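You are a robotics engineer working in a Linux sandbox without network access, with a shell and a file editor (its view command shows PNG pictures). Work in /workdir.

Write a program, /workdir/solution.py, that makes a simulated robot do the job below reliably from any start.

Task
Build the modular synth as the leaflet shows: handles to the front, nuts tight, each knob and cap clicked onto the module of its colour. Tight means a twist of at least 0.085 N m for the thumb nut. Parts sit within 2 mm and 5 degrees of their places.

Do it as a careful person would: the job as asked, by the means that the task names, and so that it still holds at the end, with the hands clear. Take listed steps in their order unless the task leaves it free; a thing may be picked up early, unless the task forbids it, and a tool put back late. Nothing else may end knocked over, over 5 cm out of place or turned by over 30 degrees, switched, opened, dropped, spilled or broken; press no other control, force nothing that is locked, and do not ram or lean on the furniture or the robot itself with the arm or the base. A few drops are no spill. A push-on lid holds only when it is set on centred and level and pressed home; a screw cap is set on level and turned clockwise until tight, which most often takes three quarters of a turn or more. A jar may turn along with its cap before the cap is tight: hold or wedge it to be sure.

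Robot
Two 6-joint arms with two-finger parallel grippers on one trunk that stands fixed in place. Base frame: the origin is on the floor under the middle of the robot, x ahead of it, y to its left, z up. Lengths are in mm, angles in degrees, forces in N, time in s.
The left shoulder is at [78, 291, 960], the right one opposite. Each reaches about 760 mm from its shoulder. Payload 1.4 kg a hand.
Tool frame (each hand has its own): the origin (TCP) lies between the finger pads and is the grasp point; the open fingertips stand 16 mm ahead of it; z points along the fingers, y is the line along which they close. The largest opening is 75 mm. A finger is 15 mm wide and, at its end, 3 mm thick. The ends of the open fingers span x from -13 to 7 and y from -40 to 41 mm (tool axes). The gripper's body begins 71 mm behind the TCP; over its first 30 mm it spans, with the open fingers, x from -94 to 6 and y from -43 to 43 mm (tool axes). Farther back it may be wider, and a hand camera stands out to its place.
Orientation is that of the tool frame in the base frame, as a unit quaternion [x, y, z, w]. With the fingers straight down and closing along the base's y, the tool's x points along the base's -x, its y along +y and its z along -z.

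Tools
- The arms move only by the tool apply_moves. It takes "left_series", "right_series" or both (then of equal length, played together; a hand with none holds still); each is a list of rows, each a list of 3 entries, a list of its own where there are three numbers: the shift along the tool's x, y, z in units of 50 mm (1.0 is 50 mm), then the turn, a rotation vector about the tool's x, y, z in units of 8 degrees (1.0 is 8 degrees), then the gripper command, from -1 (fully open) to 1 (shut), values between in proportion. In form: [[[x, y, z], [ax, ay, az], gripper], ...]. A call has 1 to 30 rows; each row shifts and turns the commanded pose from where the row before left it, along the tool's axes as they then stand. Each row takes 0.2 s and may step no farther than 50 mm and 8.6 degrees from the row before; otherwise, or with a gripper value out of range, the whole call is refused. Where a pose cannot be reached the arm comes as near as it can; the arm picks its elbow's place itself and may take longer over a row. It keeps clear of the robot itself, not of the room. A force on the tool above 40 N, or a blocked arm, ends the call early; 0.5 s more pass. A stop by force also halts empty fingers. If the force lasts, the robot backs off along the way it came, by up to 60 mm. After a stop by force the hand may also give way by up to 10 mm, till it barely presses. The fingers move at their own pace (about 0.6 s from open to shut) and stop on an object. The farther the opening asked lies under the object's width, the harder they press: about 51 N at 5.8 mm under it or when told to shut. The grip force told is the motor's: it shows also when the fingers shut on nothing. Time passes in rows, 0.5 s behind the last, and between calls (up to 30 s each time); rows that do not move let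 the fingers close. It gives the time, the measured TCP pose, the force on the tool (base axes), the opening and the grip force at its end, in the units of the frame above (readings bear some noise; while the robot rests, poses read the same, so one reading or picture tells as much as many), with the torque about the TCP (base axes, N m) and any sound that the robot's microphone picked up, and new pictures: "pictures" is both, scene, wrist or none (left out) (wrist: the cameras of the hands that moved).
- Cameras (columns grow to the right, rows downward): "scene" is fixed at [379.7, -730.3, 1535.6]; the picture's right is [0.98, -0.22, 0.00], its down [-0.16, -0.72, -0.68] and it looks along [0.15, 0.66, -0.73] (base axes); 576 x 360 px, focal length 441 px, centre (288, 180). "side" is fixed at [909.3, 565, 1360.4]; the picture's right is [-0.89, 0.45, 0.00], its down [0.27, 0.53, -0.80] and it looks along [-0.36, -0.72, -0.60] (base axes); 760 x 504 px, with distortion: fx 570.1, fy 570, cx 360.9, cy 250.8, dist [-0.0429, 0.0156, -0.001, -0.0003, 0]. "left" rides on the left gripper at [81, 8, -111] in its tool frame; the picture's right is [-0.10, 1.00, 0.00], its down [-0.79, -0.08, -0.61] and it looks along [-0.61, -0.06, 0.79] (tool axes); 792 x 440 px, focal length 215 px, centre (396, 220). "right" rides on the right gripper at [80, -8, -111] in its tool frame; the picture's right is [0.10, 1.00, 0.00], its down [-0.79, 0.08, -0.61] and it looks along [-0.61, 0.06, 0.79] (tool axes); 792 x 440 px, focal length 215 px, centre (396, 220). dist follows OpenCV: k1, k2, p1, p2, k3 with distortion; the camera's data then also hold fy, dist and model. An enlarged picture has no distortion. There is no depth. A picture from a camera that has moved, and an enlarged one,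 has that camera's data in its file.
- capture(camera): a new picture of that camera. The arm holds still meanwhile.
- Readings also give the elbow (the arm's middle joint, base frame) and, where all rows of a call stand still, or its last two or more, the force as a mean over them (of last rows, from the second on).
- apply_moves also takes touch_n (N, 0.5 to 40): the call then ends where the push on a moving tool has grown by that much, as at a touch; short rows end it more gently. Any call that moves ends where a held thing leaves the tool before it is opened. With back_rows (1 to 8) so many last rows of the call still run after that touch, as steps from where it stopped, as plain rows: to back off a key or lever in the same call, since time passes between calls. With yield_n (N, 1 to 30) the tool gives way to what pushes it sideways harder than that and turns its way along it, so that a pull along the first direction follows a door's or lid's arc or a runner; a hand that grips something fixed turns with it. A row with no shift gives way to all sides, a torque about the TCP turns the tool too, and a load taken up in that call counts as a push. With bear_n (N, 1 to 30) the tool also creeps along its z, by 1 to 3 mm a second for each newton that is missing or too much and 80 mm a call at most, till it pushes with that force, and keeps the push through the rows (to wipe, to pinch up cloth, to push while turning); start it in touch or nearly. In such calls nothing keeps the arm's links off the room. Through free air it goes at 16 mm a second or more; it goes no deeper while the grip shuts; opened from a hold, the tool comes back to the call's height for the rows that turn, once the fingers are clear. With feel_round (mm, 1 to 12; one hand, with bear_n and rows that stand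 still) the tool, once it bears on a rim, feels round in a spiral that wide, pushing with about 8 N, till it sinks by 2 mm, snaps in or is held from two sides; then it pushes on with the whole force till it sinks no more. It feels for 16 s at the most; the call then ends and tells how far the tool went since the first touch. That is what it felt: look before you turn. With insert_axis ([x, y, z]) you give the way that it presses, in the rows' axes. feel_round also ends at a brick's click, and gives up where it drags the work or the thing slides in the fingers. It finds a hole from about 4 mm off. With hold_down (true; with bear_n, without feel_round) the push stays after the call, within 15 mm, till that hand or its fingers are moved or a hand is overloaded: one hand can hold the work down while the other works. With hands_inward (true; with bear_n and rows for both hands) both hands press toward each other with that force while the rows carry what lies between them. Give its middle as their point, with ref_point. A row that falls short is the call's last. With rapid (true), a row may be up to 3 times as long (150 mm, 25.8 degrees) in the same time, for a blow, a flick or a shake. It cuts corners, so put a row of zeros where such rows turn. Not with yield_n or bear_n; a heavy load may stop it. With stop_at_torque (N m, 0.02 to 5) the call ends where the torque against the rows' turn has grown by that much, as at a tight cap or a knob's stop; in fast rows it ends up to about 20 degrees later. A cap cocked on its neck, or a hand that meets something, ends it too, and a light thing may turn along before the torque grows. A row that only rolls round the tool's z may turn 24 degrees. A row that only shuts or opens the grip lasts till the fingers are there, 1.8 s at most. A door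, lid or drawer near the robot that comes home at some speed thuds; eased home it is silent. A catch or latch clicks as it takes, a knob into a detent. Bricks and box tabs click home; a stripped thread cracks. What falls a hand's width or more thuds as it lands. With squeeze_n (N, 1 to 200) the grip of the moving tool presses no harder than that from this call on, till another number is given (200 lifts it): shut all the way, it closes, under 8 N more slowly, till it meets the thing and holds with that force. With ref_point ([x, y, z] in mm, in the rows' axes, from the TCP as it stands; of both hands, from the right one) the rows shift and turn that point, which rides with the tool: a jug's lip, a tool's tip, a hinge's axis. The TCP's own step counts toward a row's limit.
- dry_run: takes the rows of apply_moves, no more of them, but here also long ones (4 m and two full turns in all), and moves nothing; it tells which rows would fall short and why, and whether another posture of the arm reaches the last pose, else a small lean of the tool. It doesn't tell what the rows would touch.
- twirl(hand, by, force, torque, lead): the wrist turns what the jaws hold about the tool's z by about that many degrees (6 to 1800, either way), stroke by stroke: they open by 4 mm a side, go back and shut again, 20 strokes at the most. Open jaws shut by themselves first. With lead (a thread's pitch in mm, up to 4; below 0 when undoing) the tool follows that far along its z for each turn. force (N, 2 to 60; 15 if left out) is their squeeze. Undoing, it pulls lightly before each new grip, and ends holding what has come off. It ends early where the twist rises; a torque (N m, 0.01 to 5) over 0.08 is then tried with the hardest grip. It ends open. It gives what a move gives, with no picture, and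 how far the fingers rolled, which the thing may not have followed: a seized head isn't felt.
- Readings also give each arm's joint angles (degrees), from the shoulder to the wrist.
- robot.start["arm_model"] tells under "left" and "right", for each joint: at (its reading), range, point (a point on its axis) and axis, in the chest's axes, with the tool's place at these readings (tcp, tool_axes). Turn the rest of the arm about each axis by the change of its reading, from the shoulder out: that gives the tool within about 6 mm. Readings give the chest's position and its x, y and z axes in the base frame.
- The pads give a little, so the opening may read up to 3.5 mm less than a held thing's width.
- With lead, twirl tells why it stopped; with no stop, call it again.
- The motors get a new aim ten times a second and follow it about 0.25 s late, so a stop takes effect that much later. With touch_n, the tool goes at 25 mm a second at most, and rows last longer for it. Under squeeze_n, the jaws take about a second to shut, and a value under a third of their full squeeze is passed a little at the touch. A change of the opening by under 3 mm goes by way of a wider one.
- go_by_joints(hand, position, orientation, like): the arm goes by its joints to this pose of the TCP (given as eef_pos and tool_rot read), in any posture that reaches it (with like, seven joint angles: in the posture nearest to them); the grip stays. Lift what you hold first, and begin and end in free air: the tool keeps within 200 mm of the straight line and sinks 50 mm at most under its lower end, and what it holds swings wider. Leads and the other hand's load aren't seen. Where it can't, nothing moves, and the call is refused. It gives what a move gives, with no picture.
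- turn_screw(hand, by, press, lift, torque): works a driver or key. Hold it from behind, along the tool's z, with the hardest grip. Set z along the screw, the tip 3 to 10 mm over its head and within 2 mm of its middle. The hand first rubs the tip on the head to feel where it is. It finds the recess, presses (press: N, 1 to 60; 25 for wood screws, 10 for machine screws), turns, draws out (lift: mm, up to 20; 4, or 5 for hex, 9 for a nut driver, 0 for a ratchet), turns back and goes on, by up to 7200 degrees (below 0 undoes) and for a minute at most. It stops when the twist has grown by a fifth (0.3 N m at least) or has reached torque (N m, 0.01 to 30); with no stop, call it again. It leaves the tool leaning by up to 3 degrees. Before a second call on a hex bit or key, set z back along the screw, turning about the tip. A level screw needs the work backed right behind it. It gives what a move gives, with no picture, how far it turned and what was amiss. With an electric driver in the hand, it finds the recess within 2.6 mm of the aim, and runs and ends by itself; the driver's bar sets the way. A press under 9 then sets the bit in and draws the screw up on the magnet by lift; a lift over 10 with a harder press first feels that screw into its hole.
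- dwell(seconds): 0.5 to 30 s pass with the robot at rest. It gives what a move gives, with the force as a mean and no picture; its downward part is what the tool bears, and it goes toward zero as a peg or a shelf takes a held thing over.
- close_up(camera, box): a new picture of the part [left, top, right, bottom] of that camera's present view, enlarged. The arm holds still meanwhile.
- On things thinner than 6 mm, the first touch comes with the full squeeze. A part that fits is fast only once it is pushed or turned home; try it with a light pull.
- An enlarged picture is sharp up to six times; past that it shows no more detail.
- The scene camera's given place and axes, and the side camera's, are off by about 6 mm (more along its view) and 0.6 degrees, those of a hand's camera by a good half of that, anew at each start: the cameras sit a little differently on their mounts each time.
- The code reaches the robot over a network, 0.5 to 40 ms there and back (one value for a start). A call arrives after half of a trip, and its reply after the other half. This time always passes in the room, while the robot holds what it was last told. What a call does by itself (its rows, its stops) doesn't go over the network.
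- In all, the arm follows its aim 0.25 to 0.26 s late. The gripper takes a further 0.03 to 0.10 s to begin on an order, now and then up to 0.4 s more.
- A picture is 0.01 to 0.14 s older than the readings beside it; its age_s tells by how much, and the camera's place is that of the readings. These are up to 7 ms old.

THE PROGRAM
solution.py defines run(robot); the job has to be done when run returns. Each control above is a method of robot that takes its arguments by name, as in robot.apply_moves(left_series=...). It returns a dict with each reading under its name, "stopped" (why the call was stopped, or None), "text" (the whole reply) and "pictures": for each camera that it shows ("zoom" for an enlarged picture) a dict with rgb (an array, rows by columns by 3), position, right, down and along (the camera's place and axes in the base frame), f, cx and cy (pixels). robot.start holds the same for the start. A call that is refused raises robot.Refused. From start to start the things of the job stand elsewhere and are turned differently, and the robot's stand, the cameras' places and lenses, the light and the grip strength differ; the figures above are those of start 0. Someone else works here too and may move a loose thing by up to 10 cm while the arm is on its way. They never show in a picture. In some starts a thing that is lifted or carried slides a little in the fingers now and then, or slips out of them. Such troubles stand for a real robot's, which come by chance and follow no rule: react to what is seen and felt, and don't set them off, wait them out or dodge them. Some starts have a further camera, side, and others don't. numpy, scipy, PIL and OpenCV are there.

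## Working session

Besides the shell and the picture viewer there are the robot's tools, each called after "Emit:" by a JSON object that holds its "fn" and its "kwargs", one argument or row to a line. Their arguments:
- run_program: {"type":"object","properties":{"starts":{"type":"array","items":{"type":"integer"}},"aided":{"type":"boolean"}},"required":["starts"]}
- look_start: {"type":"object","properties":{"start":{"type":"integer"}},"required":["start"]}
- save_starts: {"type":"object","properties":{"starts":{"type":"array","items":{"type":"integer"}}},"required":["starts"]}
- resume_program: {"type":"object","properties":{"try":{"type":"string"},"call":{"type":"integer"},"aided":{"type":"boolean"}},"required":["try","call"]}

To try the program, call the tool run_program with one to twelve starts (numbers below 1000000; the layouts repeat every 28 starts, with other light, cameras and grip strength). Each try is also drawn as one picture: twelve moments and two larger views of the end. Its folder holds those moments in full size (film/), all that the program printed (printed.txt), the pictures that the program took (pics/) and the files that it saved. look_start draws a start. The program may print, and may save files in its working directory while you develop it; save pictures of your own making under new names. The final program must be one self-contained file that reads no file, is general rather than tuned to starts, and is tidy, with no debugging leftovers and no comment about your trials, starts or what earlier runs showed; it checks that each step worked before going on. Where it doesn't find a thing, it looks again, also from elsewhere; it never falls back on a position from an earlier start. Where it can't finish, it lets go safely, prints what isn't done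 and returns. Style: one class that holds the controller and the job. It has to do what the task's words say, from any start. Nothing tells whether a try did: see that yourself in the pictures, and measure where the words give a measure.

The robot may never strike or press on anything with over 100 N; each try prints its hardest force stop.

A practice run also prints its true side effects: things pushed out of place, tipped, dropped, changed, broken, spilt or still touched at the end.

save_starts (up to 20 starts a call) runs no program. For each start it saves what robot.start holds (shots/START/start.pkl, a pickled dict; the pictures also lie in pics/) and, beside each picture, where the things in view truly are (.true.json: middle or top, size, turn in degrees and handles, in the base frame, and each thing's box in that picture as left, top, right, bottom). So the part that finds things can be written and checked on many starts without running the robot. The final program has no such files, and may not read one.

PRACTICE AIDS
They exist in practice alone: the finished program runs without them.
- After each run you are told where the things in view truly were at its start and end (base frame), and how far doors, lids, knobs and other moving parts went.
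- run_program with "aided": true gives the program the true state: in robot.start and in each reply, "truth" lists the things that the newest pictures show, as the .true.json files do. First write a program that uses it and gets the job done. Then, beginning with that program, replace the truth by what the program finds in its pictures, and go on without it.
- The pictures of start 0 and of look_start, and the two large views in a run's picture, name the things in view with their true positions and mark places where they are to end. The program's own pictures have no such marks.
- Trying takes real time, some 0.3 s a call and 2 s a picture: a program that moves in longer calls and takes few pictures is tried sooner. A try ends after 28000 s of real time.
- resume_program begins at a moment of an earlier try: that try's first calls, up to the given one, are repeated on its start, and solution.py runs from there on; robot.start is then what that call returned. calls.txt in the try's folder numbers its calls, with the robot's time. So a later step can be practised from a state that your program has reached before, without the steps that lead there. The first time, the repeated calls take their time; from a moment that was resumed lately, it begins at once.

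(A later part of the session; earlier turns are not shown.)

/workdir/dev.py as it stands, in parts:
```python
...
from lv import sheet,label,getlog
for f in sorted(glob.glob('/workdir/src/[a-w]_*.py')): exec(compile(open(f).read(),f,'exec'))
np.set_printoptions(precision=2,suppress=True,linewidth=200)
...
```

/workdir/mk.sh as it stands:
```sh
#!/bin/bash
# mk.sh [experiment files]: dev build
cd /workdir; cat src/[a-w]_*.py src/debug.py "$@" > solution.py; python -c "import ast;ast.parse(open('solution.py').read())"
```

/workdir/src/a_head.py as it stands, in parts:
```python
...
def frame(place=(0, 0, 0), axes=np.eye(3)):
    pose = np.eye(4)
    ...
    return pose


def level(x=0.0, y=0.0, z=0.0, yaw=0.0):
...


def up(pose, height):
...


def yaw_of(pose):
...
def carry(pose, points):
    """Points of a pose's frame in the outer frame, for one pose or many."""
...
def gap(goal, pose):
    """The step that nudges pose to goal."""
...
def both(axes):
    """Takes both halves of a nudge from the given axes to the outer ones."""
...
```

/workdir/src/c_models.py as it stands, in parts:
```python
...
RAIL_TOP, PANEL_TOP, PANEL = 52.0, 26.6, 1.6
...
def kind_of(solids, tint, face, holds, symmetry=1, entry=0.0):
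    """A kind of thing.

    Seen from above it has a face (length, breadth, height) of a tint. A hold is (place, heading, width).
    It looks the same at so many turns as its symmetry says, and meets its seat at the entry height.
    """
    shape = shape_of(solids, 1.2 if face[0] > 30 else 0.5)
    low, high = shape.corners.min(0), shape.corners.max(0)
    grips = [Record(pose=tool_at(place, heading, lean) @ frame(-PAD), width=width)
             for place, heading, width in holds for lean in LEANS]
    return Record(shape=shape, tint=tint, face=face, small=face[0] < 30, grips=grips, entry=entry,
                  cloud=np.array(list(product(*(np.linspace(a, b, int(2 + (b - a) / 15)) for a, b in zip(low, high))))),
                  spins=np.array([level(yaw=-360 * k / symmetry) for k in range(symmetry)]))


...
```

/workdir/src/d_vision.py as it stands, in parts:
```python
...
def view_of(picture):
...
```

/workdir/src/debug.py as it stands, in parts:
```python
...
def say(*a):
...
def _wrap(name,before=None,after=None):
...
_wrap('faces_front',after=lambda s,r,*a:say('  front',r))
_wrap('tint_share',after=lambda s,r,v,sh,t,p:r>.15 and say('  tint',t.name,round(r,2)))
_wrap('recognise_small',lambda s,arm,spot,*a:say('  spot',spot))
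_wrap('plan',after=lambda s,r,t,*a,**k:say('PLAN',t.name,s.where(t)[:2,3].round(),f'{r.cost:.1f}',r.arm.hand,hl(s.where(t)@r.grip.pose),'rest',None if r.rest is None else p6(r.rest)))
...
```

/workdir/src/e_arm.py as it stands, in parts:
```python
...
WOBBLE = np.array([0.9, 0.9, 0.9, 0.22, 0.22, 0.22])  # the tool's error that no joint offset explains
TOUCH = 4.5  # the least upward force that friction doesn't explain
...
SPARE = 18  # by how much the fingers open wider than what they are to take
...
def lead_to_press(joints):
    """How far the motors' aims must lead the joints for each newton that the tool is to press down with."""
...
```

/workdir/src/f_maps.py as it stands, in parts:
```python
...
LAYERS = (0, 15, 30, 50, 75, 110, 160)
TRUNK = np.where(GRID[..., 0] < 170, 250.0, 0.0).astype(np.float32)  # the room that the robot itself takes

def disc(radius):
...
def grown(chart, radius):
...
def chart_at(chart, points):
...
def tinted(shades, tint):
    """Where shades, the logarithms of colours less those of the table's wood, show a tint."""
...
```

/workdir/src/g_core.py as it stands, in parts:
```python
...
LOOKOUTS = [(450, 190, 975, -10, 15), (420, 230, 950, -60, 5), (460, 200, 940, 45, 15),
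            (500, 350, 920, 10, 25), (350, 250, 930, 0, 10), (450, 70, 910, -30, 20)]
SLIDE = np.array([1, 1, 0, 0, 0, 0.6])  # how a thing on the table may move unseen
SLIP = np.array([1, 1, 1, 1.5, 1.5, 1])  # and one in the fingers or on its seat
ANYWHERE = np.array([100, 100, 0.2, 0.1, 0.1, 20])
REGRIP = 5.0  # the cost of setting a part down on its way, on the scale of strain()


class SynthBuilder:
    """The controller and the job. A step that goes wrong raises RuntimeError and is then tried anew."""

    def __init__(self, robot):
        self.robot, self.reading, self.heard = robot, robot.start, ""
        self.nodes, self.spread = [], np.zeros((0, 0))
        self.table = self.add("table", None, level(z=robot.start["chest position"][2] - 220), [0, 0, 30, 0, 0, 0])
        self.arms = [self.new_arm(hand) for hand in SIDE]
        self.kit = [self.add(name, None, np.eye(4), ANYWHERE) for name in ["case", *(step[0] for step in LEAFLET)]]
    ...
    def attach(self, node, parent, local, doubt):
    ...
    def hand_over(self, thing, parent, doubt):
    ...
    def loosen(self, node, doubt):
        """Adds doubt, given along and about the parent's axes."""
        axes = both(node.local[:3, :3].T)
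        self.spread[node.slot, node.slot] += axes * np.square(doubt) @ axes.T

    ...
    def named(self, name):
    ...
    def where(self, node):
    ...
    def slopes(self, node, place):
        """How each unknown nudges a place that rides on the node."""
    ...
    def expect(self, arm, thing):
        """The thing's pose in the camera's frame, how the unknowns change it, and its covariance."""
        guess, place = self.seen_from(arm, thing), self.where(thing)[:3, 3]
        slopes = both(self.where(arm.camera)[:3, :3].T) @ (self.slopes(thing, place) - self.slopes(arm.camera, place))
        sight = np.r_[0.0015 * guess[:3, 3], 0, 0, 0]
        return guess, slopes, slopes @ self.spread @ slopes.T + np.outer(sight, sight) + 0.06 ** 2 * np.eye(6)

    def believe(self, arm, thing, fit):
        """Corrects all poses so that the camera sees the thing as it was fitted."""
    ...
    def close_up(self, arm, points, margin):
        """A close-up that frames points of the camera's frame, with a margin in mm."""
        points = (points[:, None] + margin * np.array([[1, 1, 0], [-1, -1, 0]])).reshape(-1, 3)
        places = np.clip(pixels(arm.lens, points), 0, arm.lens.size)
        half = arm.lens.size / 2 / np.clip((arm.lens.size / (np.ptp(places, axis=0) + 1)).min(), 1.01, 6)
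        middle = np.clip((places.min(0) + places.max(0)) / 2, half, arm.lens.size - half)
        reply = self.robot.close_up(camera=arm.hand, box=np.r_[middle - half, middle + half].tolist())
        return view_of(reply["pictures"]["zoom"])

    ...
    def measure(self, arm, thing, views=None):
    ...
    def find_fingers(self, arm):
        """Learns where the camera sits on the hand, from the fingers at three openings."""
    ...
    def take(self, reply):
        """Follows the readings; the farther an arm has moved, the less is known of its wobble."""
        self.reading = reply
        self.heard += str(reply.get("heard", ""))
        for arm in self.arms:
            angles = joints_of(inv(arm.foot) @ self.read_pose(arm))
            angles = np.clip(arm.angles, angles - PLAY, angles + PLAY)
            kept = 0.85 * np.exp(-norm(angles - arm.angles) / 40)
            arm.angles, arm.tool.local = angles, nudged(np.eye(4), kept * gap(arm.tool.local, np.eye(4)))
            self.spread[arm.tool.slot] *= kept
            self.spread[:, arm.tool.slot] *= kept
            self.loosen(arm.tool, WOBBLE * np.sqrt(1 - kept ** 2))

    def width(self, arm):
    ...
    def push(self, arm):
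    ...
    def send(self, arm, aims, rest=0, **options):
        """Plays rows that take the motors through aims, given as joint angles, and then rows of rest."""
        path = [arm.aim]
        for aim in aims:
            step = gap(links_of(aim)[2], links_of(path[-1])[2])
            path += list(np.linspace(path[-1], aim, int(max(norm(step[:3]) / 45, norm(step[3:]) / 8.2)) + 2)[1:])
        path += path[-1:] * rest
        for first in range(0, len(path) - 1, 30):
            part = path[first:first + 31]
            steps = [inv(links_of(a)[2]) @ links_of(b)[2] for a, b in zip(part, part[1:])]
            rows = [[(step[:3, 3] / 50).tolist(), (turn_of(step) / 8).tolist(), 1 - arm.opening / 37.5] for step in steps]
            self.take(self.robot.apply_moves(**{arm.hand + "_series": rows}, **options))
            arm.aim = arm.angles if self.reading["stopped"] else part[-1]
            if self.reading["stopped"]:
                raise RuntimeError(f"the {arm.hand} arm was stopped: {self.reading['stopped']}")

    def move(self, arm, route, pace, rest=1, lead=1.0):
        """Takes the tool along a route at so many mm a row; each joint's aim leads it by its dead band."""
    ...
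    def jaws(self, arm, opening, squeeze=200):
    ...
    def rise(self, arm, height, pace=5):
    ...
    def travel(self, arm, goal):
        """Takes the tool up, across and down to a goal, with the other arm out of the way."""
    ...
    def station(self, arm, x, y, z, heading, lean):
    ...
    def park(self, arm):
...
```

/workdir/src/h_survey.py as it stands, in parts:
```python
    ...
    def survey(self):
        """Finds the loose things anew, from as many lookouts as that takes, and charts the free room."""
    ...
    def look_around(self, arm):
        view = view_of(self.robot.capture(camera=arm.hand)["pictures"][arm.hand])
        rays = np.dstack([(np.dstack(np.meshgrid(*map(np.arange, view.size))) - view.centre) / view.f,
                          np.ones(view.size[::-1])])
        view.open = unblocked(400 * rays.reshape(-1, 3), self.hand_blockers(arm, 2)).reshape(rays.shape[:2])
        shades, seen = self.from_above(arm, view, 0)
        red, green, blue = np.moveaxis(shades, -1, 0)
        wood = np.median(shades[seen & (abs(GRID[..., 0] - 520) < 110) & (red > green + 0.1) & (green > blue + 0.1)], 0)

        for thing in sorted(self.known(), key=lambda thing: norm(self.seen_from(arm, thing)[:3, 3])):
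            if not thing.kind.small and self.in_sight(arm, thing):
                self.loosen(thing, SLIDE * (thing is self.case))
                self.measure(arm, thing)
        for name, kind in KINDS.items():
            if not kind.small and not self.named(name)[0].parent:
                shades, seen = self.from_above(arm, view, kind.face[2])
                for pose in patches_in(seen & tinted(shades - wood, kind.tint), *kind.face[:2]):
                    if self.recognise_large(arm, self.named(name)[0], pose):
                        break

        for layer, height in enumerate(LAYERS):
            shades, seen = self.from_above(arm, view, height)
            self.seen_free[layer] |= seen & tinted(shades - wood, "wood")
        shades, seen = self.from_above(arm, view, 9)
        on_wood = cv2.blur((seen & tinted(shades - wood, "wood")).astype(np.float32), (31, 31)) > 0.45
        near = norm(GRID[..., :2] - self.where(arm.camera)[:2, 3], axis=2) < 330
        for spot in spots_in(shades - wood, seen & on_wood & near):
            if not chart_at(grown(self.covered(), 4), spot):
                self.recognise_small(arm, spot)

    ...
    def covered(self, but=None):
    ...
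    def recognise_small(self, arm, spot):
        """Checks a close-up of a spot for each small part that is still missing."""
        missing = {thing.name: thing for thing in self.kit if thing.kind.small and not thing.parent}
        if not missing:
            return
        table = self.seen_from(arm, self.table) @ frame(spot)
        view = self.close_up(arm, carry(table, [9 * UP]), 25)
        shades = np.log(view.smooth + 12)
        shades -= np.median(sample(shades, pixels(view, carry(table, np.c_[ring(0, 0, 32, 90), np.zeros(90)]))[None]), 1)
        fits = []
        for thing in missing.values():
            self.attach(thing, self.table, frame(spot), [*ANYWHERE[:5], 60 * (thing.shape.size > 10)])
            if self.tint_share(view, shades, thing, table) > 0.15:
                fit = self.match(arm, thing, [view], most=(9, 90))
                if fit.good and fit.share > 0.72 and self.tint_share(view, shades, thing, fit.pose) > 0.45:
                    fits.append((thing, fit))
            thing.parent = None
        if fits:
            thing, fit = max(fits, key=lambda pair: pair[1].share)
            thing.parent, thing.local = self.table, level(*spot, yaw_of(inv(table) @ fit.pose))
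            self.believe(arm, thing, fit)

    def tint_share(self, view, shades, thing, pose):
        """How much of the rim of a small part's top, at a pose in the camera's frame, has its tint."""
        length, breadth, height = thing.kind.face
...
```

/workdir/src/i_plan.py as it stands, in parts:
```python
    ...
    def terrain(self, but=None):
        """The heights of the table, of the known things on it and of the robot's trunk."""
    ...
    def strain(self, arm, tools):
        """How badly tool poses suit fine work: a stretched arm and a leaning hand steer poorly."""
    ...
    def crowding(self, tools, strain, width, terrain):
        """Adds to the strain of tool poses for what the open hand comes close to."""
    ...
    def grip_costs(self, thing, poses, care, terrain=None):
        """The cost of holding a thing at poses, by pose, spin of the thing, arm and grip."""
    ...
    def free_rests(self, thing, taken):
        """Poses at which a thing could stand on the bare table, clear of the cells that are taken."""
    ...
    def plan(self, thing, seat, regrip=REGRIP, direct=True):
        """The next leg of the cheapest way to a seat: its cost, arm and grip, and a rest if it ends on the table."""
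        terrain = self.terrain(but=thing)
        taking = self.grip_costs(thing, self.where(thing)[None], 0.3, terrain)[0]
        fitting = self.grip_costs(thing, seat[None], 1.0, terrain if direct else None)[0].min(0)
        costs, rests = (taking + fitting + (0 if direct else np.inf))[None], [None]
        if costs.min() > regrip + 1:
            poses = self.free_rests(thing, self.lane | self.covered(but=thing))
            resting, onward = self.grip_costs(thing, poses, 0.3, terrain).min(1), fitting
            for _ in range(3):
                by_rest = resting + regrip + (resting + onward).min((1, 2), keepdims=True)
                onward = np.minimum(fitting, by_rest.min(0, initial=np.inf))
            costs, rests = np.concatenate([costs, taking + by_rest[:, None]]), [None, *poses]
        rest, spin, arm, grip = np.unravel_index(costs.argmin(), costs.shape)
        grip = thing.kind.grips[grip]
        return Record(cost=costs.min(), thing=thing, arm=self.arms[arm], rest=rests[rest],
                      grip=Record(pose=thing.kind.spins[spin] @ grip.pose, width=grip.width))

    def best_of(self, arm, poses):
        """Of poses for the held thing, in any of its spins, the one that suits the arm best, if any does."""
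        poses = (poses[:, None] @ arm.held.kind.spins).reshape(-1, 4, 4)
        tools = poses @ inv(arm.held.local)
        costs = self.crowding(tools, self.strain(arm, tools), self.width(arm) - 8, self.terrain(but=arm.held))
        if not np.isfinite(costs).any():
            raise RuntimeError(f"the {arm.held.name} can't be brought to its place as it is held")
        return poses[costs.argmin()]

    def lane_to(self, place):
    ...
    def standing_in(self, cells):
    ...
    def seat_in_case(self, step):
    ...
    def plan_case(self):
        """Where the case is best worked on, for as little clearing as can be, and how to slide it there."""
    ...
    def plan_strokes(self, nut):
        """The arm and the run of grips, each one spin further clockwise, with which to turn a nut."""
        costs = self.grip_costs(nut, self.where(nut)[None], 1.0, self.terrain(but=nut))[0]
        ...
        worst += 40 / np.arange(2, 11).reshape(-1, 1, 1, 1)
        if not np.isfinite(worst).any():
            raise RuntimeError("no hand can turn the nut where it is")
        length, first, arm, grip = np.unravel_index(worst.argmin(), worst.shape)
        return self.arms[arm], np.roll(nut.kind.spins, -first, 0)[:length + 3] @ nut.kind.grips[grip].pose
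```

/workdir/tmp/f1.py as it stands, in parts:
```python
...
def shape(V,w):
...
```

```bash
cd /workdir && cat > rep.py <<'EOF'
import glob
def rep(a,b,n=1):
    hit=[f for f in glob.glob('/workdir/src/*.py') if a in open(f).read()]
    assert len(hit)==1,(hit,a)
    s=open(hit[0]).read();assert s.count(a)==n,(s.count(a),a)
    open(hit[0],'w').write(s.replace(a,b))
def method(name,new):
    import re
    for f in glob.glob('/workdir/src/[a-w]_*.py'):
        s=open(f).read();m=re.search(r'^( *)def '+name+r'\(.*\n(?:\1 .*\n|\n(?=\1 ))*',s,re.M)
        if m: open(f,'w').write(s[:m.start()]+(new.strip('\n')+'\n' if new else '')+s[m.end()+(not new):]);return
    assert 0,name
EOF
python - <<'EOF'
from rep import *
rep('''        sight = np.r_[0.0015 * guess[:3, 3], 0, 0, 0]
        return guess, slopes, slopes @ self.spread @ slopes.T + np.outer(sight, sight) + 0.06 ** 2 * np.eye(6)
''','''        length, breadth, _ = np.maximum(np.ptp(thing.shape.corners, axis=0), 30)
        errors = np.c_[both(guess[:3, :3]) * [0.08, 0.08, 0.15, 25 / breadth, 25 / length, 15 / max(length, breadth)],
                       np.r_[0.002 * guess[:3, 3], 0, 0, 0]]  # by which a picture may mislead
        return guess, slopes, slopes @ self.spread @ slopes.T + errors @ errors.T
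''')
rep('''        on_wood = cv2.blur((seen & tinted(shades - wood, "wood")).astype(np.float32), (31, 31)) > 0.45
''','''        halo = disc(30) - np.pad(disc(22), 4)
        on_wood = cv2.filter2D((seen & tinted(shades - wood, "wood")).astype(np.float32), -1, halo / halo.sum()) > 0.5
''')
rep('''            thing, fit = max(fits, key=lambda pair: pair[1].share)
            thing.parent, thing.local = self.table, level(*spot, yaw_of(inv(table) @ fit.pose))
            self.believe(arm, thing, fit)
''','''            thing, fit = max(fits, key=lambda pair: pair[1].share)
            pose = self.where(arm.camera) @ fit.pose
            if not chart_at(grown(self.covered(), 4), pose[:3, 3]):
                self.attach(thing, self.table, level(*pose[:2, 3], 0, yaw_of(pose)), ANYWHERE)
                self.believe(arm, thing, fit)
''')
rep("self.attach(thing, self.table, frame(spot), [*ANYWHERE[:5], 60 * (thing.shape.size > 10)])","self.attach(thing, self.table, frame(spot), ANYWHERE)")
rep("ANYWHERE = np.array([100, 100, 0.2, 0.1, 0.1, 20])","ANYWHERE = np.array([100, 100, 0.2, 0.1, 0.1, 50])")
rep('''        """Adds doubt, given along and about the parent's axes."""
        axes = both(node.local[:3, :3].T)
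''','''        """Adds doubt, given along and about the parent's axes; how a round thing is spun doesn't matter."""
        axes = both(node.local[:3, :3].T)
        axes[5] *= not (node.kind and node.kind.round)
''')
rep("small=face[0] < 30, grips","small=face[0] < 30, round=symmetry > 2, grips")
rep("GRID[..., 0] < 170, 250.0","GRID[..., 0] < 180, 250.0")
rep('''            resting, onward = self.grip_costs(thing, poses, 0.3, terrain).min(1), fitting
''','''            terrain = np.maximum(terrain, self.lane * np.float32(self.table.local[2, 3] + RAIL_TOP))
            resting, onward = self.grip_costs(thing, poses, 0.3, terrain).min(1), fitting
''')
method('track','''
    def follow(self, arm, thing):
        """Measures a thing that may have moved a little since it was last seen."""
        for doubt in (0.4, 2, 6):
            if thing.parent is arm.tool:
                self.loosen(thing, doubt * SLIP)
            else:
                self.loosen(thing if thing.parent is self.table else self.case, doubt * SLIDE)
                self.loosen(arm.tool, min(doubt / 2, 2) * WOBBLE)
            if self.measure(arm, thing):
                return True
        return False

    def track(self, arm, *things):
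        for thing in things:
            insist(self.follow(arm, thing), f"the {thing.name} is not seen where it was expected")
''')
rep('''class SynthBuilder:''','''def insist(condition, trouble):
    if not condition:
        raise RuntimeError(trouble)


class SynthBuilder:''')
rep('''            if self.reading["stopped"]:
                raise RuntimeError(f"the {arm.hand} arm was stopped: {self.reading['stopped']}")
''','''            insist(not self.reading["stopped"], f"the {arm.hand} arm was stopped: {self.reading['stopped']}")
''')
rep('''        if not np.isfinite(costs).any():
            raise RuntimeError(f"the {arm.held.name} can't be brought to its place as it is held")
''','''        insist(np.isfinite(costs).any(), f"the {arm.held.name} can't be brought to its place as it is held")
''')
rep('''        if not np.isfinite(worst).any():
            raise RuntimeError("no hand can turn the nut where it is")
''','''        insist(np.isfinite(worst).any(), "no hand can turn the nut where it is")
''')
rep('''REGRIP = 5.0 ''','''TIGHT = 0.085 + 0.09  # N m: a tight nut's twist, and the wrist's friction that the reading holds besides
REGRIP = 5.0 ''')
rep('''        return view_of(reply["pictures"]["zoom"])''','''        self.heard += str(reply.get("heard", ""))
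        return view_of(reply["pictures"]["zoom"])''')
rep("_wrap('tint_share',after=lambda s,r,v,sh,t,p:r>.15 and say('  tint',t.name,round(r,2)))\n","")
EOF
cat > src/j_hands.py <<'EOF'
    # ------------------------------------------------------------ handling

    def hover(self, arm, thing, tool, height, within):
        """Steers by sight to a height over a tool pose that is given in a thing's frame."""
        for count in range(4):
            self.move(arm, [up(self.where(thing) @ tool, height)], pace=6, lead=0.7 if count else 1)
            self.track(arm, thing)
            if norm(gap(self.where(thing) @ tool, self.where(arm.tool))[:2]) < within:
                return

    def lower(self, arm, goal, height):
        """Steps down from a height over a goal till something bears the tool; tells the height that it got to."""
        while True:
            self.move(arm, [up(goal, height)], pace=2, rest=0)
            reached = self.where(arm.tool)[2, 3] - goal[2, 3]
            if self.push(arm) > TOUCH + 2 * (reached > 1.5) or height < -7:
                return reached
            height -= 1.5 if self.push(arm) > TOUCH - 1 else 3

    def press(self, arm, force):
        self.send(arm, np.linspace(arm.aim, arm.angles + force * lead_to_press(arm.angles), 4)[1:], rest=1)

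    def straddle(self, arm, thing, grip):
        """Brings the open fingers round a thing."""
        arm.opening = grip.width + SPARE
        self.travel(arm, up(self.where(thing) @ grip.pose, 42))
        self.loosen(thing if thing.parent is self.table else self.case, 1.5 * SLIDE)
        self.track(arm, thing)
        self.hover(arm, thing, grip.pose, 17, within=2.5)
        self.hover(arm, thing, grip.pose, 1, within=1.8)

    def grasp(self, arm, thing, grip):
        self.straddle(arm, thing, grip)
        self.jaws(arm, 0)
        insist(-4 < self.width(arm) - grip.width < 3, f"the fingers didn't close on the {thing.name}")
        self.hand_over(thing, arm.tool, [0.7, 2, 0.7, 1, 1, 2])

    def pick(self, plan):
        self.grasp(plan.arm, plan.thing, plan.grip)
        plan.arm.held = plan.thing
        self.rise(plan.arm, 14)
        self.track(plan.arm, plan.thing)

    def let_go(self, arm, height=28):
        """Eases off, opens and lifts the hand clear."""
        self.send(arm, [arm.angles])
        arm.held = None
        self.jaws(arm, self.width(arm) + 7)
        self.rise(arm, height - 10, pace=4)
        arm.opening = min(arm.opening + 20, 75)
        self.rise(arm, 10)

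    def leave_on_table(self, arm, thing):
        pose = self.where(thing)
        self.attach(thing, self.table, level(*pose[:2, 3], 0, yaw_of(pose)), [2, 2, 0.2, 0.1, 0.1, 2])
        self.let_go(arm)

    def set_down(self, arm, rests):
        """Stands the held thing on the table, at the best of some rests."""
        thing = arm.held
        rest = self.best_of(arm, rests)
        self.travel(arm, up(rest @ inv(thing.local), 25))
        height = 4 if self.follow(arm, thing) else 20
        self.move(arm, [up(rest @ inv(thing.local), height + 4)], pace=6, rest=0)
        self.lower(arm, rest @ inv(thing.local), height - 3)
        self.leave_on_table(arm, thing)

    def shift(self, plan):
        self.pick(plan)
        self.set_down(plan.arm, plan.rest[None])
        self.track(plan.arm, plan.thing)

    def fetch(self, step):
        """Gets a part for a step into a hand that can fit it, by way of the table if need be; tells the arm."""
        seat = self.where(step.host) @ step.seat
        parts = [part for part in self.named(step.name) if part.parent and all(part is not s.part for s in self.steps)]
        insist(parts, f"no {step.name} is found")
        for count in range(6):
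            plan = min((self.plan(part, seat, REGRIP * 1.5 ** count) for part in parts), key=lambda plan: plan.cost)
            insist(np.isfinite(plan.cost), f"no hand can bring the {step.name} to its seat")
            if plan.rest is None:
                self.pick(plan)
                return plan.arm
            self.shift(plan)
        raise RuntimeError(f"no good grip on the {step.name} is found")

    def misfit(self, part, step):
        """How far a part is beside its seat, and how far above it, at its worst end."""
        pose = inv(self.where(step.host) @ step.seat) @ self.where(part)
        pose = min(pose @ part.kind.spins, key=lambda pose: abs(yaw_of(pose)))
        ends = np.outer([-0.45, 0.45], np.diag(part.kind.face)[np.argmax(part.kind.face)]) * (not part.kind.round)
        offsets = carry(pose, ends) - ends
        return np.array([norm(offsets[:, :2], axis=1).max(), offsets[:, 2].max()])

    def on_seat(self, part, step):
        """Whether a part has gone onto its pins, stud or shaft, though perhaps not all the way."""
        beside, above = self.misfit(part, step)
        return beside < 2.2 and above < (6.1 if part.kind.small else 3.2)

    def insert(self, arm, step):
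        """Lowers the held part onto its seat. Where it lands on a rim, it is lifted and aimed anew."""
        part, host, entry = arm.held, step.host, arm.held.kind.entry
        seat = inv(self.where(host)) @ self.best_of(arm, (self.where(host) @ step.seat)[None])
        self.travel(arm, up(self.where(host) @ seat @ inv(part.local), 32 if part.kind.small else 48))
        self.loosen(self.case, SLIDE)
        self.track(arm, host, part)
        bias = np.zeros(3)
        for count in range(10):
            if not part.kind.small:
                self.hover(arm, host, seat @ inv(part.local), entry + 24, within=2.5)
            self.hover(arm, host, seat @ inv(part.local), entry + 5, within=1.0)
            self.track(arm, part)
            goal = frame(bias) @ self.where(host) @ seat @ inv(part.local)
            self.lower(arm, goal, entry - 1)
            self.track(arm, host, part)
            if self.on_seat(part, step):
                step.part, arm.held = part, None
                return self.hand_over(part, host, SLIP)
            miss = gap(self.where(part), self.where(host) @ seat)[:2]
            bias[:2] = np.clip(0.7 * bias[:2] - 0.5 * miss + self.chance.normal(0, 0.08 * count, 2), -2, 2)
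            self.move(arm, [up(goal, entry + 14)], pace=3)
        raise RuntimeError(f"the {part.name} doesn't go onto its seat")

    def click(self, arm):
        """Presses a knob or a cap, harder and harder, till it snaps home."""
        for force in (8, 12, 17, 23, 30):
            if "snap" not in self.heard:
                self.press(arm, force)

    def start_thread(self, arm, nut):
        """Turns a nut that has just been set on its stud as far as the arm can follow."""
        place = self.where(nut)
        tools = up(place, -1.5) @ nut.kind.spins[1:9] @ inv(place) @ self.where(arm.tool)
        costs = self.crowding(tools, self.strain(arm, tools), 7, self.terrain(but=nut))
        count = np.cumprod(costs < 25).sum()
        if count:
            self.move(arm, tools[:count], pace=10)

    def stroke(self, arm, tools, squeeze):
        """Turns a nut through tool poses and goes back open. The fingers slip on a tight nut; tells the twist."""
        self.jaws(arm, 0, squeeze)
        self.move(arm, tools[1:], pace=10, rest=3)
        twist = self.reading[arm.hand + "_torque"][2]
        self.jaws(arm, 26)
        self.move(arm, tools[-2::-1], pace=10)
        return twist

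    def tighten(self, nut):
        arm, grips = self.plan_strokes(nut)
        self.straddle(arm, nut, Record(pose=grips[0], width=nut.kind.face[0]))
        twists, squeeze = [0, 0], 26
        for _ in range(12 * len(nut.kind.spins) // (len(grips) - 1)):
            twists.append(self.stroke(arm, self.where(nut) @ grips, squeeze))
            self.loosen(nut, [0, 0, 0.5, 0, 0, 0])
            self.track(arm, nut)
            if min(twists[-3:]) > 0.7 * TIGHT:
                if np.mean(twists[-3:]) > TIGHT:
                    self.rise(arm, 28)
                    return arm
                squeeze = min(squeeze + 6, 50)
        raise RuntimeError("the nut doesn't get tight")

EOF
cat > src/k_job.py <<'EOF'
    # ------------------------------------------------------------ the steps

    def get_ready(self):
        for arm in self.arms:
            for lookout in LOOKOUTS:
                self.travel(arm, self.station(arm, *lookout))
                if self.find_fingers(arm):
                    break
        self.survey()

    def stow(self, thing, place):
        """Moves a thing out of the lane, to where it will be handy once the case stands at its place."""
        seat = min((place @ self.seat_in_case(step) for step in self.steps if step.name == thing.name),
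                   key=lambda seat: norm(seat[:3, 3] - self.where(thing)[:3, 3]))
        plan = self.plan(thing, seat, direct=False)
        insist(np.isfinite(plan.cost), f"there is no room for the {thing.name}")
        self.shift(plan)

    def place_case(self):
        """Slides the case to where the hands can work on it, after clearing its way."""
        insist(self.case.parent, "the case is not found")
        plan = self.plan_case()
        if plan.arm:
            self.lane = self.lane_to(plan.place)
            for thing in sorted(self.standing_in(self.lane), key=lambda thing: -thing.shape.size):
                self.stow(thing, plan.place)
            self.grasp(plan.arm, self.case, plan.grip)
            self.track(plan.arm, self.case)
            way = (plan.place - self.where(self.case))[:2, 3]
            self.move(plan.arm, [level(*way, 0.5) @ self.where(plan.arm.tool)], pace=6)
            self.follow(plan.arm, self.case)
            self.leave_on_table(plan.arm, self.case)
            self.lane = TRUNK < 0
            self.track(plan.arm, self.case)

    def mount(self, step):
        """Puts a part on its seat, makes it fast there and checks that it sits right."""
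        if not step.part:
            arm = self.fetch(step)
            self.heard = ""
            self.insert(arm, step)
            if step.name == "nut":
                self.start_thread(arm, step.part)
            elif step.part.kind.small:
                self.click(arm)
            self.let_go(arm)
            self.inspect(arm, step)
        if step.name == "nut":
            self.inspect(self.tighten(step.part), step)
        insist(self.misfit(step.part, step)[1] < (2 if step.part.kind.small else 3.2), f"the {step.name} is not home")
        step.done = True

    def inspect(self, arm, step):
        part, step.part = step.part, None
        self.track(arm, step.host)
        for doubt in (0.5, 4):
            self.loosen(part, doubt * SLIP)
            if self.measure(arm, part):
                break
        else:
            part.parent = None
        insist(part.parent and self.on_seat(part, step), f"the {part.name} is not on its seat")
        step.part = part

    def empty_hands(self):
        for arm in self.arms:
            if arm.held and self.width(arm) > 5:
                self.rise(arm, 15)
                self.set_down(arm, self.free_rests(arm.held, self.covered(but=arm.held)))
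            elif self.case.parent is arm.tool:
                self.leave_on_table(arm, self.case)
            elif not arm.parked:
                if arm.held:
                    arm.held.parent = None
                self.let_go(arm)

    def recover(self):
        self.lane = TRUNK < 0
        self.empty_hands()
        self.survey()

    def attempt(self, action, *arguments):
        """Does a step; after a setback it takes stock and tries again. Tells whether the step is done."""
        for _ in range(6):
            try:
                action(*arguments)
                return True
            except RuntimeError as trouble:
                print(f"Setback: {trouble}.")
                self.recover()
        return False

    def build(self):
        self.get_ready()
        if any(step.done for step in self.steps) or self.attempt(self.place_case):
            for step in self.steps:
                if not step.done and not self.attempt(self.mount, step):
                    break
        for arm in self.arms:
            self.park(arm)
        left = [step.name for step in self.steps if not step.done]
        print("Not done: " + ", ".join(left) if left else "The synth is built.")
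EOF
./mk.sh
```

```text
(no output)
```

Emit:
{"fn": "run_program", "kwargs": {
  "starts": [2,3,0]
}}

```text
start 2: the program ran to its end; ended at 1118 s after 1815 calls; force stops 0; side effects: none; picture: runs/020_start2/film.png
truly, at the start (base frame, mm): synth case middle [475.0, 42.0, 770.0], turned -97.0 degrees; power board middle [326.0, 52.0, 747.0], turned -106.0 degrees; oscillator module middle [535.0, 327.0, 763.0], turned -88.0 degrees; filter module middle [510.0, -260.0, 763.0], turned -86.0 degrees; envelope module middle [500.0, 237.0, 763.0], turned 86.0 degrees; mixer module middle [537.0, -162.0, 763.0], turned -66.0 degrees; thumb nut middle [336.0, -140.0, 747.0], turned 125.0 degrees; thumb nut middle [339.0, 340.0, 747.0], turned 122.0 degrees; thumb nut middle [334.0, 178.0, 747.0], turned 95.0 degrees; thumb nut middle [280.0, 204.0, 747.0], turned 122.0 degrees; knob middle [383.0, -176.0, 748.0], turned -108.0 degrees; knob middle [433.0, -161.0, 748.0], turned -62.0 degrees; knob middle [334.0, -90.0, 748.0], turned -74.0 degrees; knob middle [340.0, 216.0, 748.0], turned 128.0 degrees; knob middle [403.0, 214.0, 748.0], turned -110.0 degrees; knob middle [406.0, -119.0, 748.0], turned -69.0 degrees
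truly, at the end (base frame, mm): synth case middle [475.0, 42.0, 770.0], turned -97.0 degrees; power board middle [326.0, 52.0, 747.0], turned -106.0 degrees; oscillator module middle [535.0, 327.0, 763.0], turned -88.0 degrees; filter module middle [510.0, -260.0, 763.0], turned -86.0 degrees; envelope module middle [500.0, 237.0, 763.0], turned 86.0 degrees; mixer module middle [537.0, -162.0, 763.0], turned -66.0 degrees; thumb nut middle [336.0, -140.0, 747.0], turned 125.0 degrees; thumb nut middle [339.0, 340.0, 747.0], turned 122.0 degrees; thumb nut middle [334.0, 178.0, 747.0], turned 95.0 degrees; thumb nut middle [280.0, 204.0, 747.0], turned 122.0 degrees; knob middle [383.0, -176.0, 748.0], turned -108.0 degrees; knob middle [433.0, -161.0, 748.0], turned -62.0 degrees; knob middle [334.0, -90.0, 748.0], turned -74.0 degrees; knob middle [340.0, 216.0, 748.0], turned 128.0 degrees; knob middle [403.0, 214.0, 748.0], turned -110.0 degrees; knob middle [406.0, -119.0, 748.0], turned -69.0 degrees
Setback: the case is not found.
Setback: the case is not found.
Setback: the case is not found.
Setback: the case is not found.
Setback: the case is not found.
Setback: the case is not found.
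Not done: board, red module, blue module, yellow module, white module, nut, nut, nut, nut, red knob, red knob, blue knob, blue knob, yellow knob, yellow knob, cap, cap

start 3: the program ran to its end; ended at 1257 s after 1695 calls; force stops 0; side effects: sy filter on the floor; picture: runs/020_start3/film.png
truly, at the start (base frame, mm): synth case middle [571.0, 35.0, 770.0], turned -103.0 degrees; power board middle [431.0, 9.0, 747.0], turned -85.0 degrees; oscillator module middle [544.0, 304.0, 763.0], turned -89.0 degrees; filter module middle [585.0, -243.0, 763.0], turned -74.0 degrees; envelope module middle [592.0, 222.0, 763.0], turned -87.0 degrees; mixer module middle [614.0, -152.0, 763.0], turned -87.0 degrees; thumb nut middle [377.0, -30.0, 747.0], turned 80.0 degrees; thumb nut middle [357.0, 286.0, 747.0], turned -55.0 degrees; thumb nut middle [491.0, 240.0, 747.0], turned -104.0 degrees; thumb nut middle [363.0, 136.0, 747.0], turned 107.0 degrees; knob middle [459.0, -180.0, 748.0], turned -99.0 degrees; knob middle [448.0, -275.0, 748.0], turned 156.0 degrees; knob middle [329.0, -199.0, 748.0], turned -96.0 degrees; knob middle [335.0, 203.0, 748.0], turned -106.0 degrees; knob middle [475.0, 203.0, 748.0], turned -103.0 degrees; knob middle [474.0, -128.0, 748.0], turned -69.0 degrees
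truly, at the end (base frame, mm): synth case middle [422.0, 16.0, 770.0], turned -106.0 degrees; power board middle [422.0, 16.0, 758.0], turned -106.0 degrees; oscillator module middle [443.0, 89.0, 790.0], turned -106.0 degrees; filter module middle [307.0, 300.0, 23.0], turned 106.0 degrees; envelope module middle [592.0, 222.0, 763.0], turned -87.0 degrees; mixer module middle [614.0, -152.0, 763.0], turned -87.0 degrees; thumb nut middle [509.0, -170.0, 747.0], turned 35.0 degrees; thumb nut middle [357.0, 286.0, 747.0], turned -55.0 degrees; thumb nut middle [491.0, 240.0, 747.0], turned -104.0 degrees; thumb nut middle [317.0, 466.0, 747.0], turned 167.0 degrees; knob middle [459.0, -180.0, 748.0], turned -99.0 degrees; knob middle [448.0, -275.0, 748.0], turned 156.0 degrees; knob middle [329.0, -199.0, 748.0], turned -96.0 degrees; knob middle [335.0, 203.0, 748.0], turned -106.0 degrees; knob middle [475.0, 203.0, 748.0], turned -103.0 degrees; knob middle [474.0, -128.0, 748.0], turned -69.0 degrees
Setback: the blue module doesn't go onto its seat.
Setback: no blue module is found.
Setback: no blue module is found.
Setback: no blue module is found.
Setback: no blue module is found.
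Setback: no blue module is found.
Not done: blue module, yellow module, white module, nut, nut, nut, nut, red knob, red knob, blue knob, blue knob, yellow knob, yellow knob, cap, cap

start 0: the program ran to its end; ended at 1145 s after 940 calls; force stops 0; side effects: sy board on the floor; picture: runs/020_start0/film.png
truly, at the start (base frame, mm): synth case middle [627.0, -70.0, 770.0], turned -96.0 degrees; power board middle [467.0, -39.0, 747.0], turned 113.0 degrees; oscillator module middle [572.0, 205.0, 763.0], turned -90.0 degrees; filter module middle [642.0, -333.0, 763.0], turned -86.0 degrees; envelope module middle [633.0, 130.0, 763.0], turned -85.0 degrees; mixer module middle [653.0, -254.0, 763.0], turned -94.0 degrees; thumb nut middle [535.0, -284.0, 747.0], turned -139.0 degrees; thumb nut middle [505.0, 266.0, 747.0], turned -160.0 degrees; thumb nut middle [414.0, 101.0, 747.0], turned -101.0 degrees; thumb nut middle [485.0, 151.0, 747.0], turned 93.0 degrees; knob middle [417.0, -201.0, 748.0], turned -65.0 degrees; knob middle [608.0, -402.0, 748.0], turned -103.0 degrees; knob middle [460.0, -306.0, 748.0], turned -117.0 degrees; knob middle [434.0, 179.0, 748.0], turned -80.0 degrees; knob middle [491.0, 110.0, 748.0], turned -62.0 degrees; knob middle [499.0, -284.0, 748.0], turned -94.0 degrees
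truly, at the end (base frame, mm): synth case middle [460.0, -54.0, 770.0], turned -101.0 degrees; power board middle [423.0, -58.0, 7.0], turned -163.0 degrees; oscillator module middle [572.0, 205.0, 763.0], turned -90.0 degrees; filter module middle [642.0, -333.0, 763.0], turned -86.0 degrees; envelope module middle [633.0, 130.0, 763.0], turned -85.0 degrees; mixer module middle [653.0, -254.0, 763.0], turned -94.0 degrees; thumb nut middle [535.0, -284.0, 747.0], turned -139.0 degrees; thumb nut middle [505.0, 266.0, 747.0], turned -160.0 degrees; thumb nut middle [414.0, 101.0, 747.0], turned -101.0 degrees; thumb nut middle [485.0, 151.0, 747.0], turned 93.0 degrees; knob middle [417.0, -201.0, 748.0], turned -65.0 degrees; knob middle [608.0, -402.0, 748.0], turned -103.0 degrees; knob middle [460.0, -306.0, 748.0], turned -117.0 degrees; knob middle [434.0, 179.0, 748.0], turned -80.0 degrees; knob middle [491.0, 110.0, 748.0], turned -62.0 degrees; knob middle [499.0, -284.0, 748.0], turned -94.0 degrees
Setback: the board is not seen where it was expected.
Setback: the board is not seen where it was expected.
Setback: no board is found.
Setback: no board is found.
Setback: no board is found.
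Setback: no board is found.
Setback: no board is found.
Setback: no board is found.
Not done: board, red module, blue module, yellow module, white module, nut, nut, nut, nut, red knob, red knob, blue knob, blue knob, yellow knob, yellow knob, cap, cap
```

```bash
cd /workdir; grep -e 'case' -e front runs/020_start2/o.txt | grep -v SURVEY | head -12 | cut -c1-150; echo; awk '/=== CASE/{p=1} p' runs/020_start0/o.txt | grep -v -e spot | awk '/SETBACK/{n++; print; q=1} /SURVEY/{q=0} !q&&n<3' | cut -c1-150 | head -90; grep END runs/020*/o.txt
```

```text
28   #13 r case BAD sh 0.51 n 1398 sur 2.2 d [ 2.5  9.8 -0.7 -0.3 -0.3 -0.4]
28   #14 r case BAD sh 0.49 n 1127 sur 5.7 d [ 4.  11.4 -2.6 -0.3 -1.2 -0.3]
28   #15 r case  sh 0.84 n 771 sur 1.4 d [ 4.  21.9 -0.9 -0.1 -0.2 -0.3]
28   #16 r case  sh 0.85 n 683 sur 1.5 d [ 4.1 21.9 -1.1 -0.1 -0.2 -0.3]
28   front False
28   front False
28   #17 r case  sh 0.85 n 775 sur 1.5 d [ 2.  -0.2 -1.  -0.1 -0.2 -0.3]
28   #18 r case  sh 0.85 n 686 sur 1.4 d [ 2.1 -0.1 -1.1 -0.1 -0.2 -0.3]
28   front False
28   front False
134   #185 r case  sh 0.90 n 2201 sur 1.4 d [ 3.1 10.5 -0.6 -0.1 -0.2 -1.8]
134   #186 r case  sh 0.92 n 1930 sur 1.3 d [ 2.9 10.3 -0.5 -0.2 -0.1 -1.8]

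105 === CASE
105 PLAN CASE 21.4 [641.2 -63.4 736.6  -0.    0.1  -5.1] -> [446.  -40.  736.6  -0.    0.1  -5.1] ('right', '[ -33. -109.   53.] h-0 l24')
105 PLAN board [480. -33.] 5.5 right [481. -34. 758.] h113 l12 rest [ 424.  -316.   736.7    0.     0.    15. ]
122   #83 r board BAD sh 0.05 n 29 sur 6.1 d [ 3.8 13.3  3.4  0.6 -0.5 -0.1]
122   #84 r board BAD sh 0.13 n 71 sur 6.3 d [ 8.1 12.7  8.7  0.5 -0.5 -3. ]
122   #85 r board BAD sh 0.15 n 277 sur 10.4 d [22.4  9.2 24.2 -1.4 -2.5 -0.9]
122 !!! SETBACK RuntimeError: the board is not seen where it was expected
169 SURVEY [('case', 639, -64, -5), ('board', 478, -34, 23), ('red module', 582, 212, 0), ('blue module', 656, -327, 5), ('yellow module', 644, 137, 5
169 CHECKPOINT call 174 real 204
169 === CASE
169 PLAN CASE 21.8 [639.  -63.8 736.2  -0.1   0.1  -5.2] -> [446.  -40.  736.2  -0.1   0.1  -5.2] ('right', '[ -33. -109.   53.] h-0 l24')
169 PLAN board [478. -34.] 5.5 right [478. -34. 760.] h23 l8 rest [292.  128.  736.3   0.    0.   90. ]
193   #138 r board  sh 0.97 n 890 sur 1.2 d [ 1.   1.4  1.4  0.1  0.2 -0. ]
194   #139 r board  sh 0.97 n 907 sur 1.2 d [-0.5  0.3  0.1  0.   0.4  0. ]
196   #140 r board  sh 0.96 n 845 sur 1.1 d [-0.2  0.2 -0.6 -0.   0.3  0. ]
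197 grasped board r [478. -33. 761.] h23 l8 F [-6.6, -4.3, 5.5] Tz -0.02 w 20.7 elb 50.0
197    in hand [-0.3 -0.3  0.9  0.2  0.1 -0.1]
198   #141 r board  sh 0.84 n 690 sur 1.7 d [ 1.   0.2 -0.  -0.6  1.5  0.1]
203   #142 r board  sh 0.87 n 757 sur 0.9 d [-0.  -0.1 -0.   0.9 -0.  -0. ]
206 lowered 0.1 [ 0.9 -1.4] r [293. 125. 761.] h90 l8 F [-0.9, -0.9, 5.6] Tz 0.02 w 20.7 elb 61.0
208 HEARD thud
211   #143 r board BAD sh 0.11 n 89 sur 1.5 d [-2.6  3.  -1.9 -0.1  0.1  0.3]
211   #144 r board BAD sh 0.10 n 79 sur 1.0 d [-4.9  1.5  0.2  0.1  0.1  0.2]
211   #145 r board BAD sh 0.17 n 72 sur 7.6 d [35.8 49.2  7.1  0.5 -0.2 -0.2]
211 !!! SETBACK RuntimeError: the board is not seen where it was expected
335 SURVEY [('case', 637, -67, -6), ('red module', 581, 209, 0), ('blue module', 654, -330, 5), ('yellow module', 643, 134, 5), ('white module', 664, 
335 CHECKPOINT call 285 real 381
335 === CASE
335 PLAN CASE 11.7 [637.1 -66.5 735.8  -0.1   0.1  -5.5] -> [446.  -40.  735.8  -0.1   0.1  -5.5] ('right', '[ -33. -109.   53.] h-0 l24')
360   #223 r case  sh 0.92 n 3118 sur 1.3 d [ 2.2  1.   0.7  0.  -0.1 -0. ]
363   #224 r case  sh 0.88 n 3011 sur 1.0 d [-0.3  0.5 -0.5  0.  -0.   0.1]
364   #225 r case  sh 0.88 n 2994 sur 0.7 d [ 0.3 -0.1 -0.2  0.1 -0.   0. ]
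366 grasped case r [ 595. -170.  788.] h-5 l24 F [-9.5, -3.0, 2.4] Tz 0.0 w 12.0 elb 52.0
366    in hand [ 0.5  0.3 -0.5 -0.2  0.1 -0. ]
366   #226 r case  sh 0.88 n 2904 sur 0.4 d [ 0.2  0.6 -0.1  0.1  0.1  0.1]
374   #227 r case  sh 0.58 n 1878 sur 3.9 d [ 1.2 -0.6 -0.8 -0.3  1.4 -0.7]
380   #228 r case  sh 0.91 n 3085 sur 0.5 d [ 0.1 -1.5  0.1  0.1  0.1 -0.5]
380 CHECKPOINT call 316 real 421
380 === MOUNT board [0. 0.]
380 !!! SETBACK RuntimeError: no board is found
502 !!! SETBACK RuntimeError: no board is found
630 !!! SETBACK RuntimeError: no board is found
753 !!! SETBACK RuntimeError: no board is found
881 !!! SETBACK RuntimeError: no board is found
1005 !!! SETBACK RuntimeError: no board is found
runs/020_start0/o.txt:1145 END calls 940 real 1387
runs/020_start2/o.txt:1118 END calls 1815 real 2016
runs/020_start3/o.txt:1257 END calls 1695 real 1914
```

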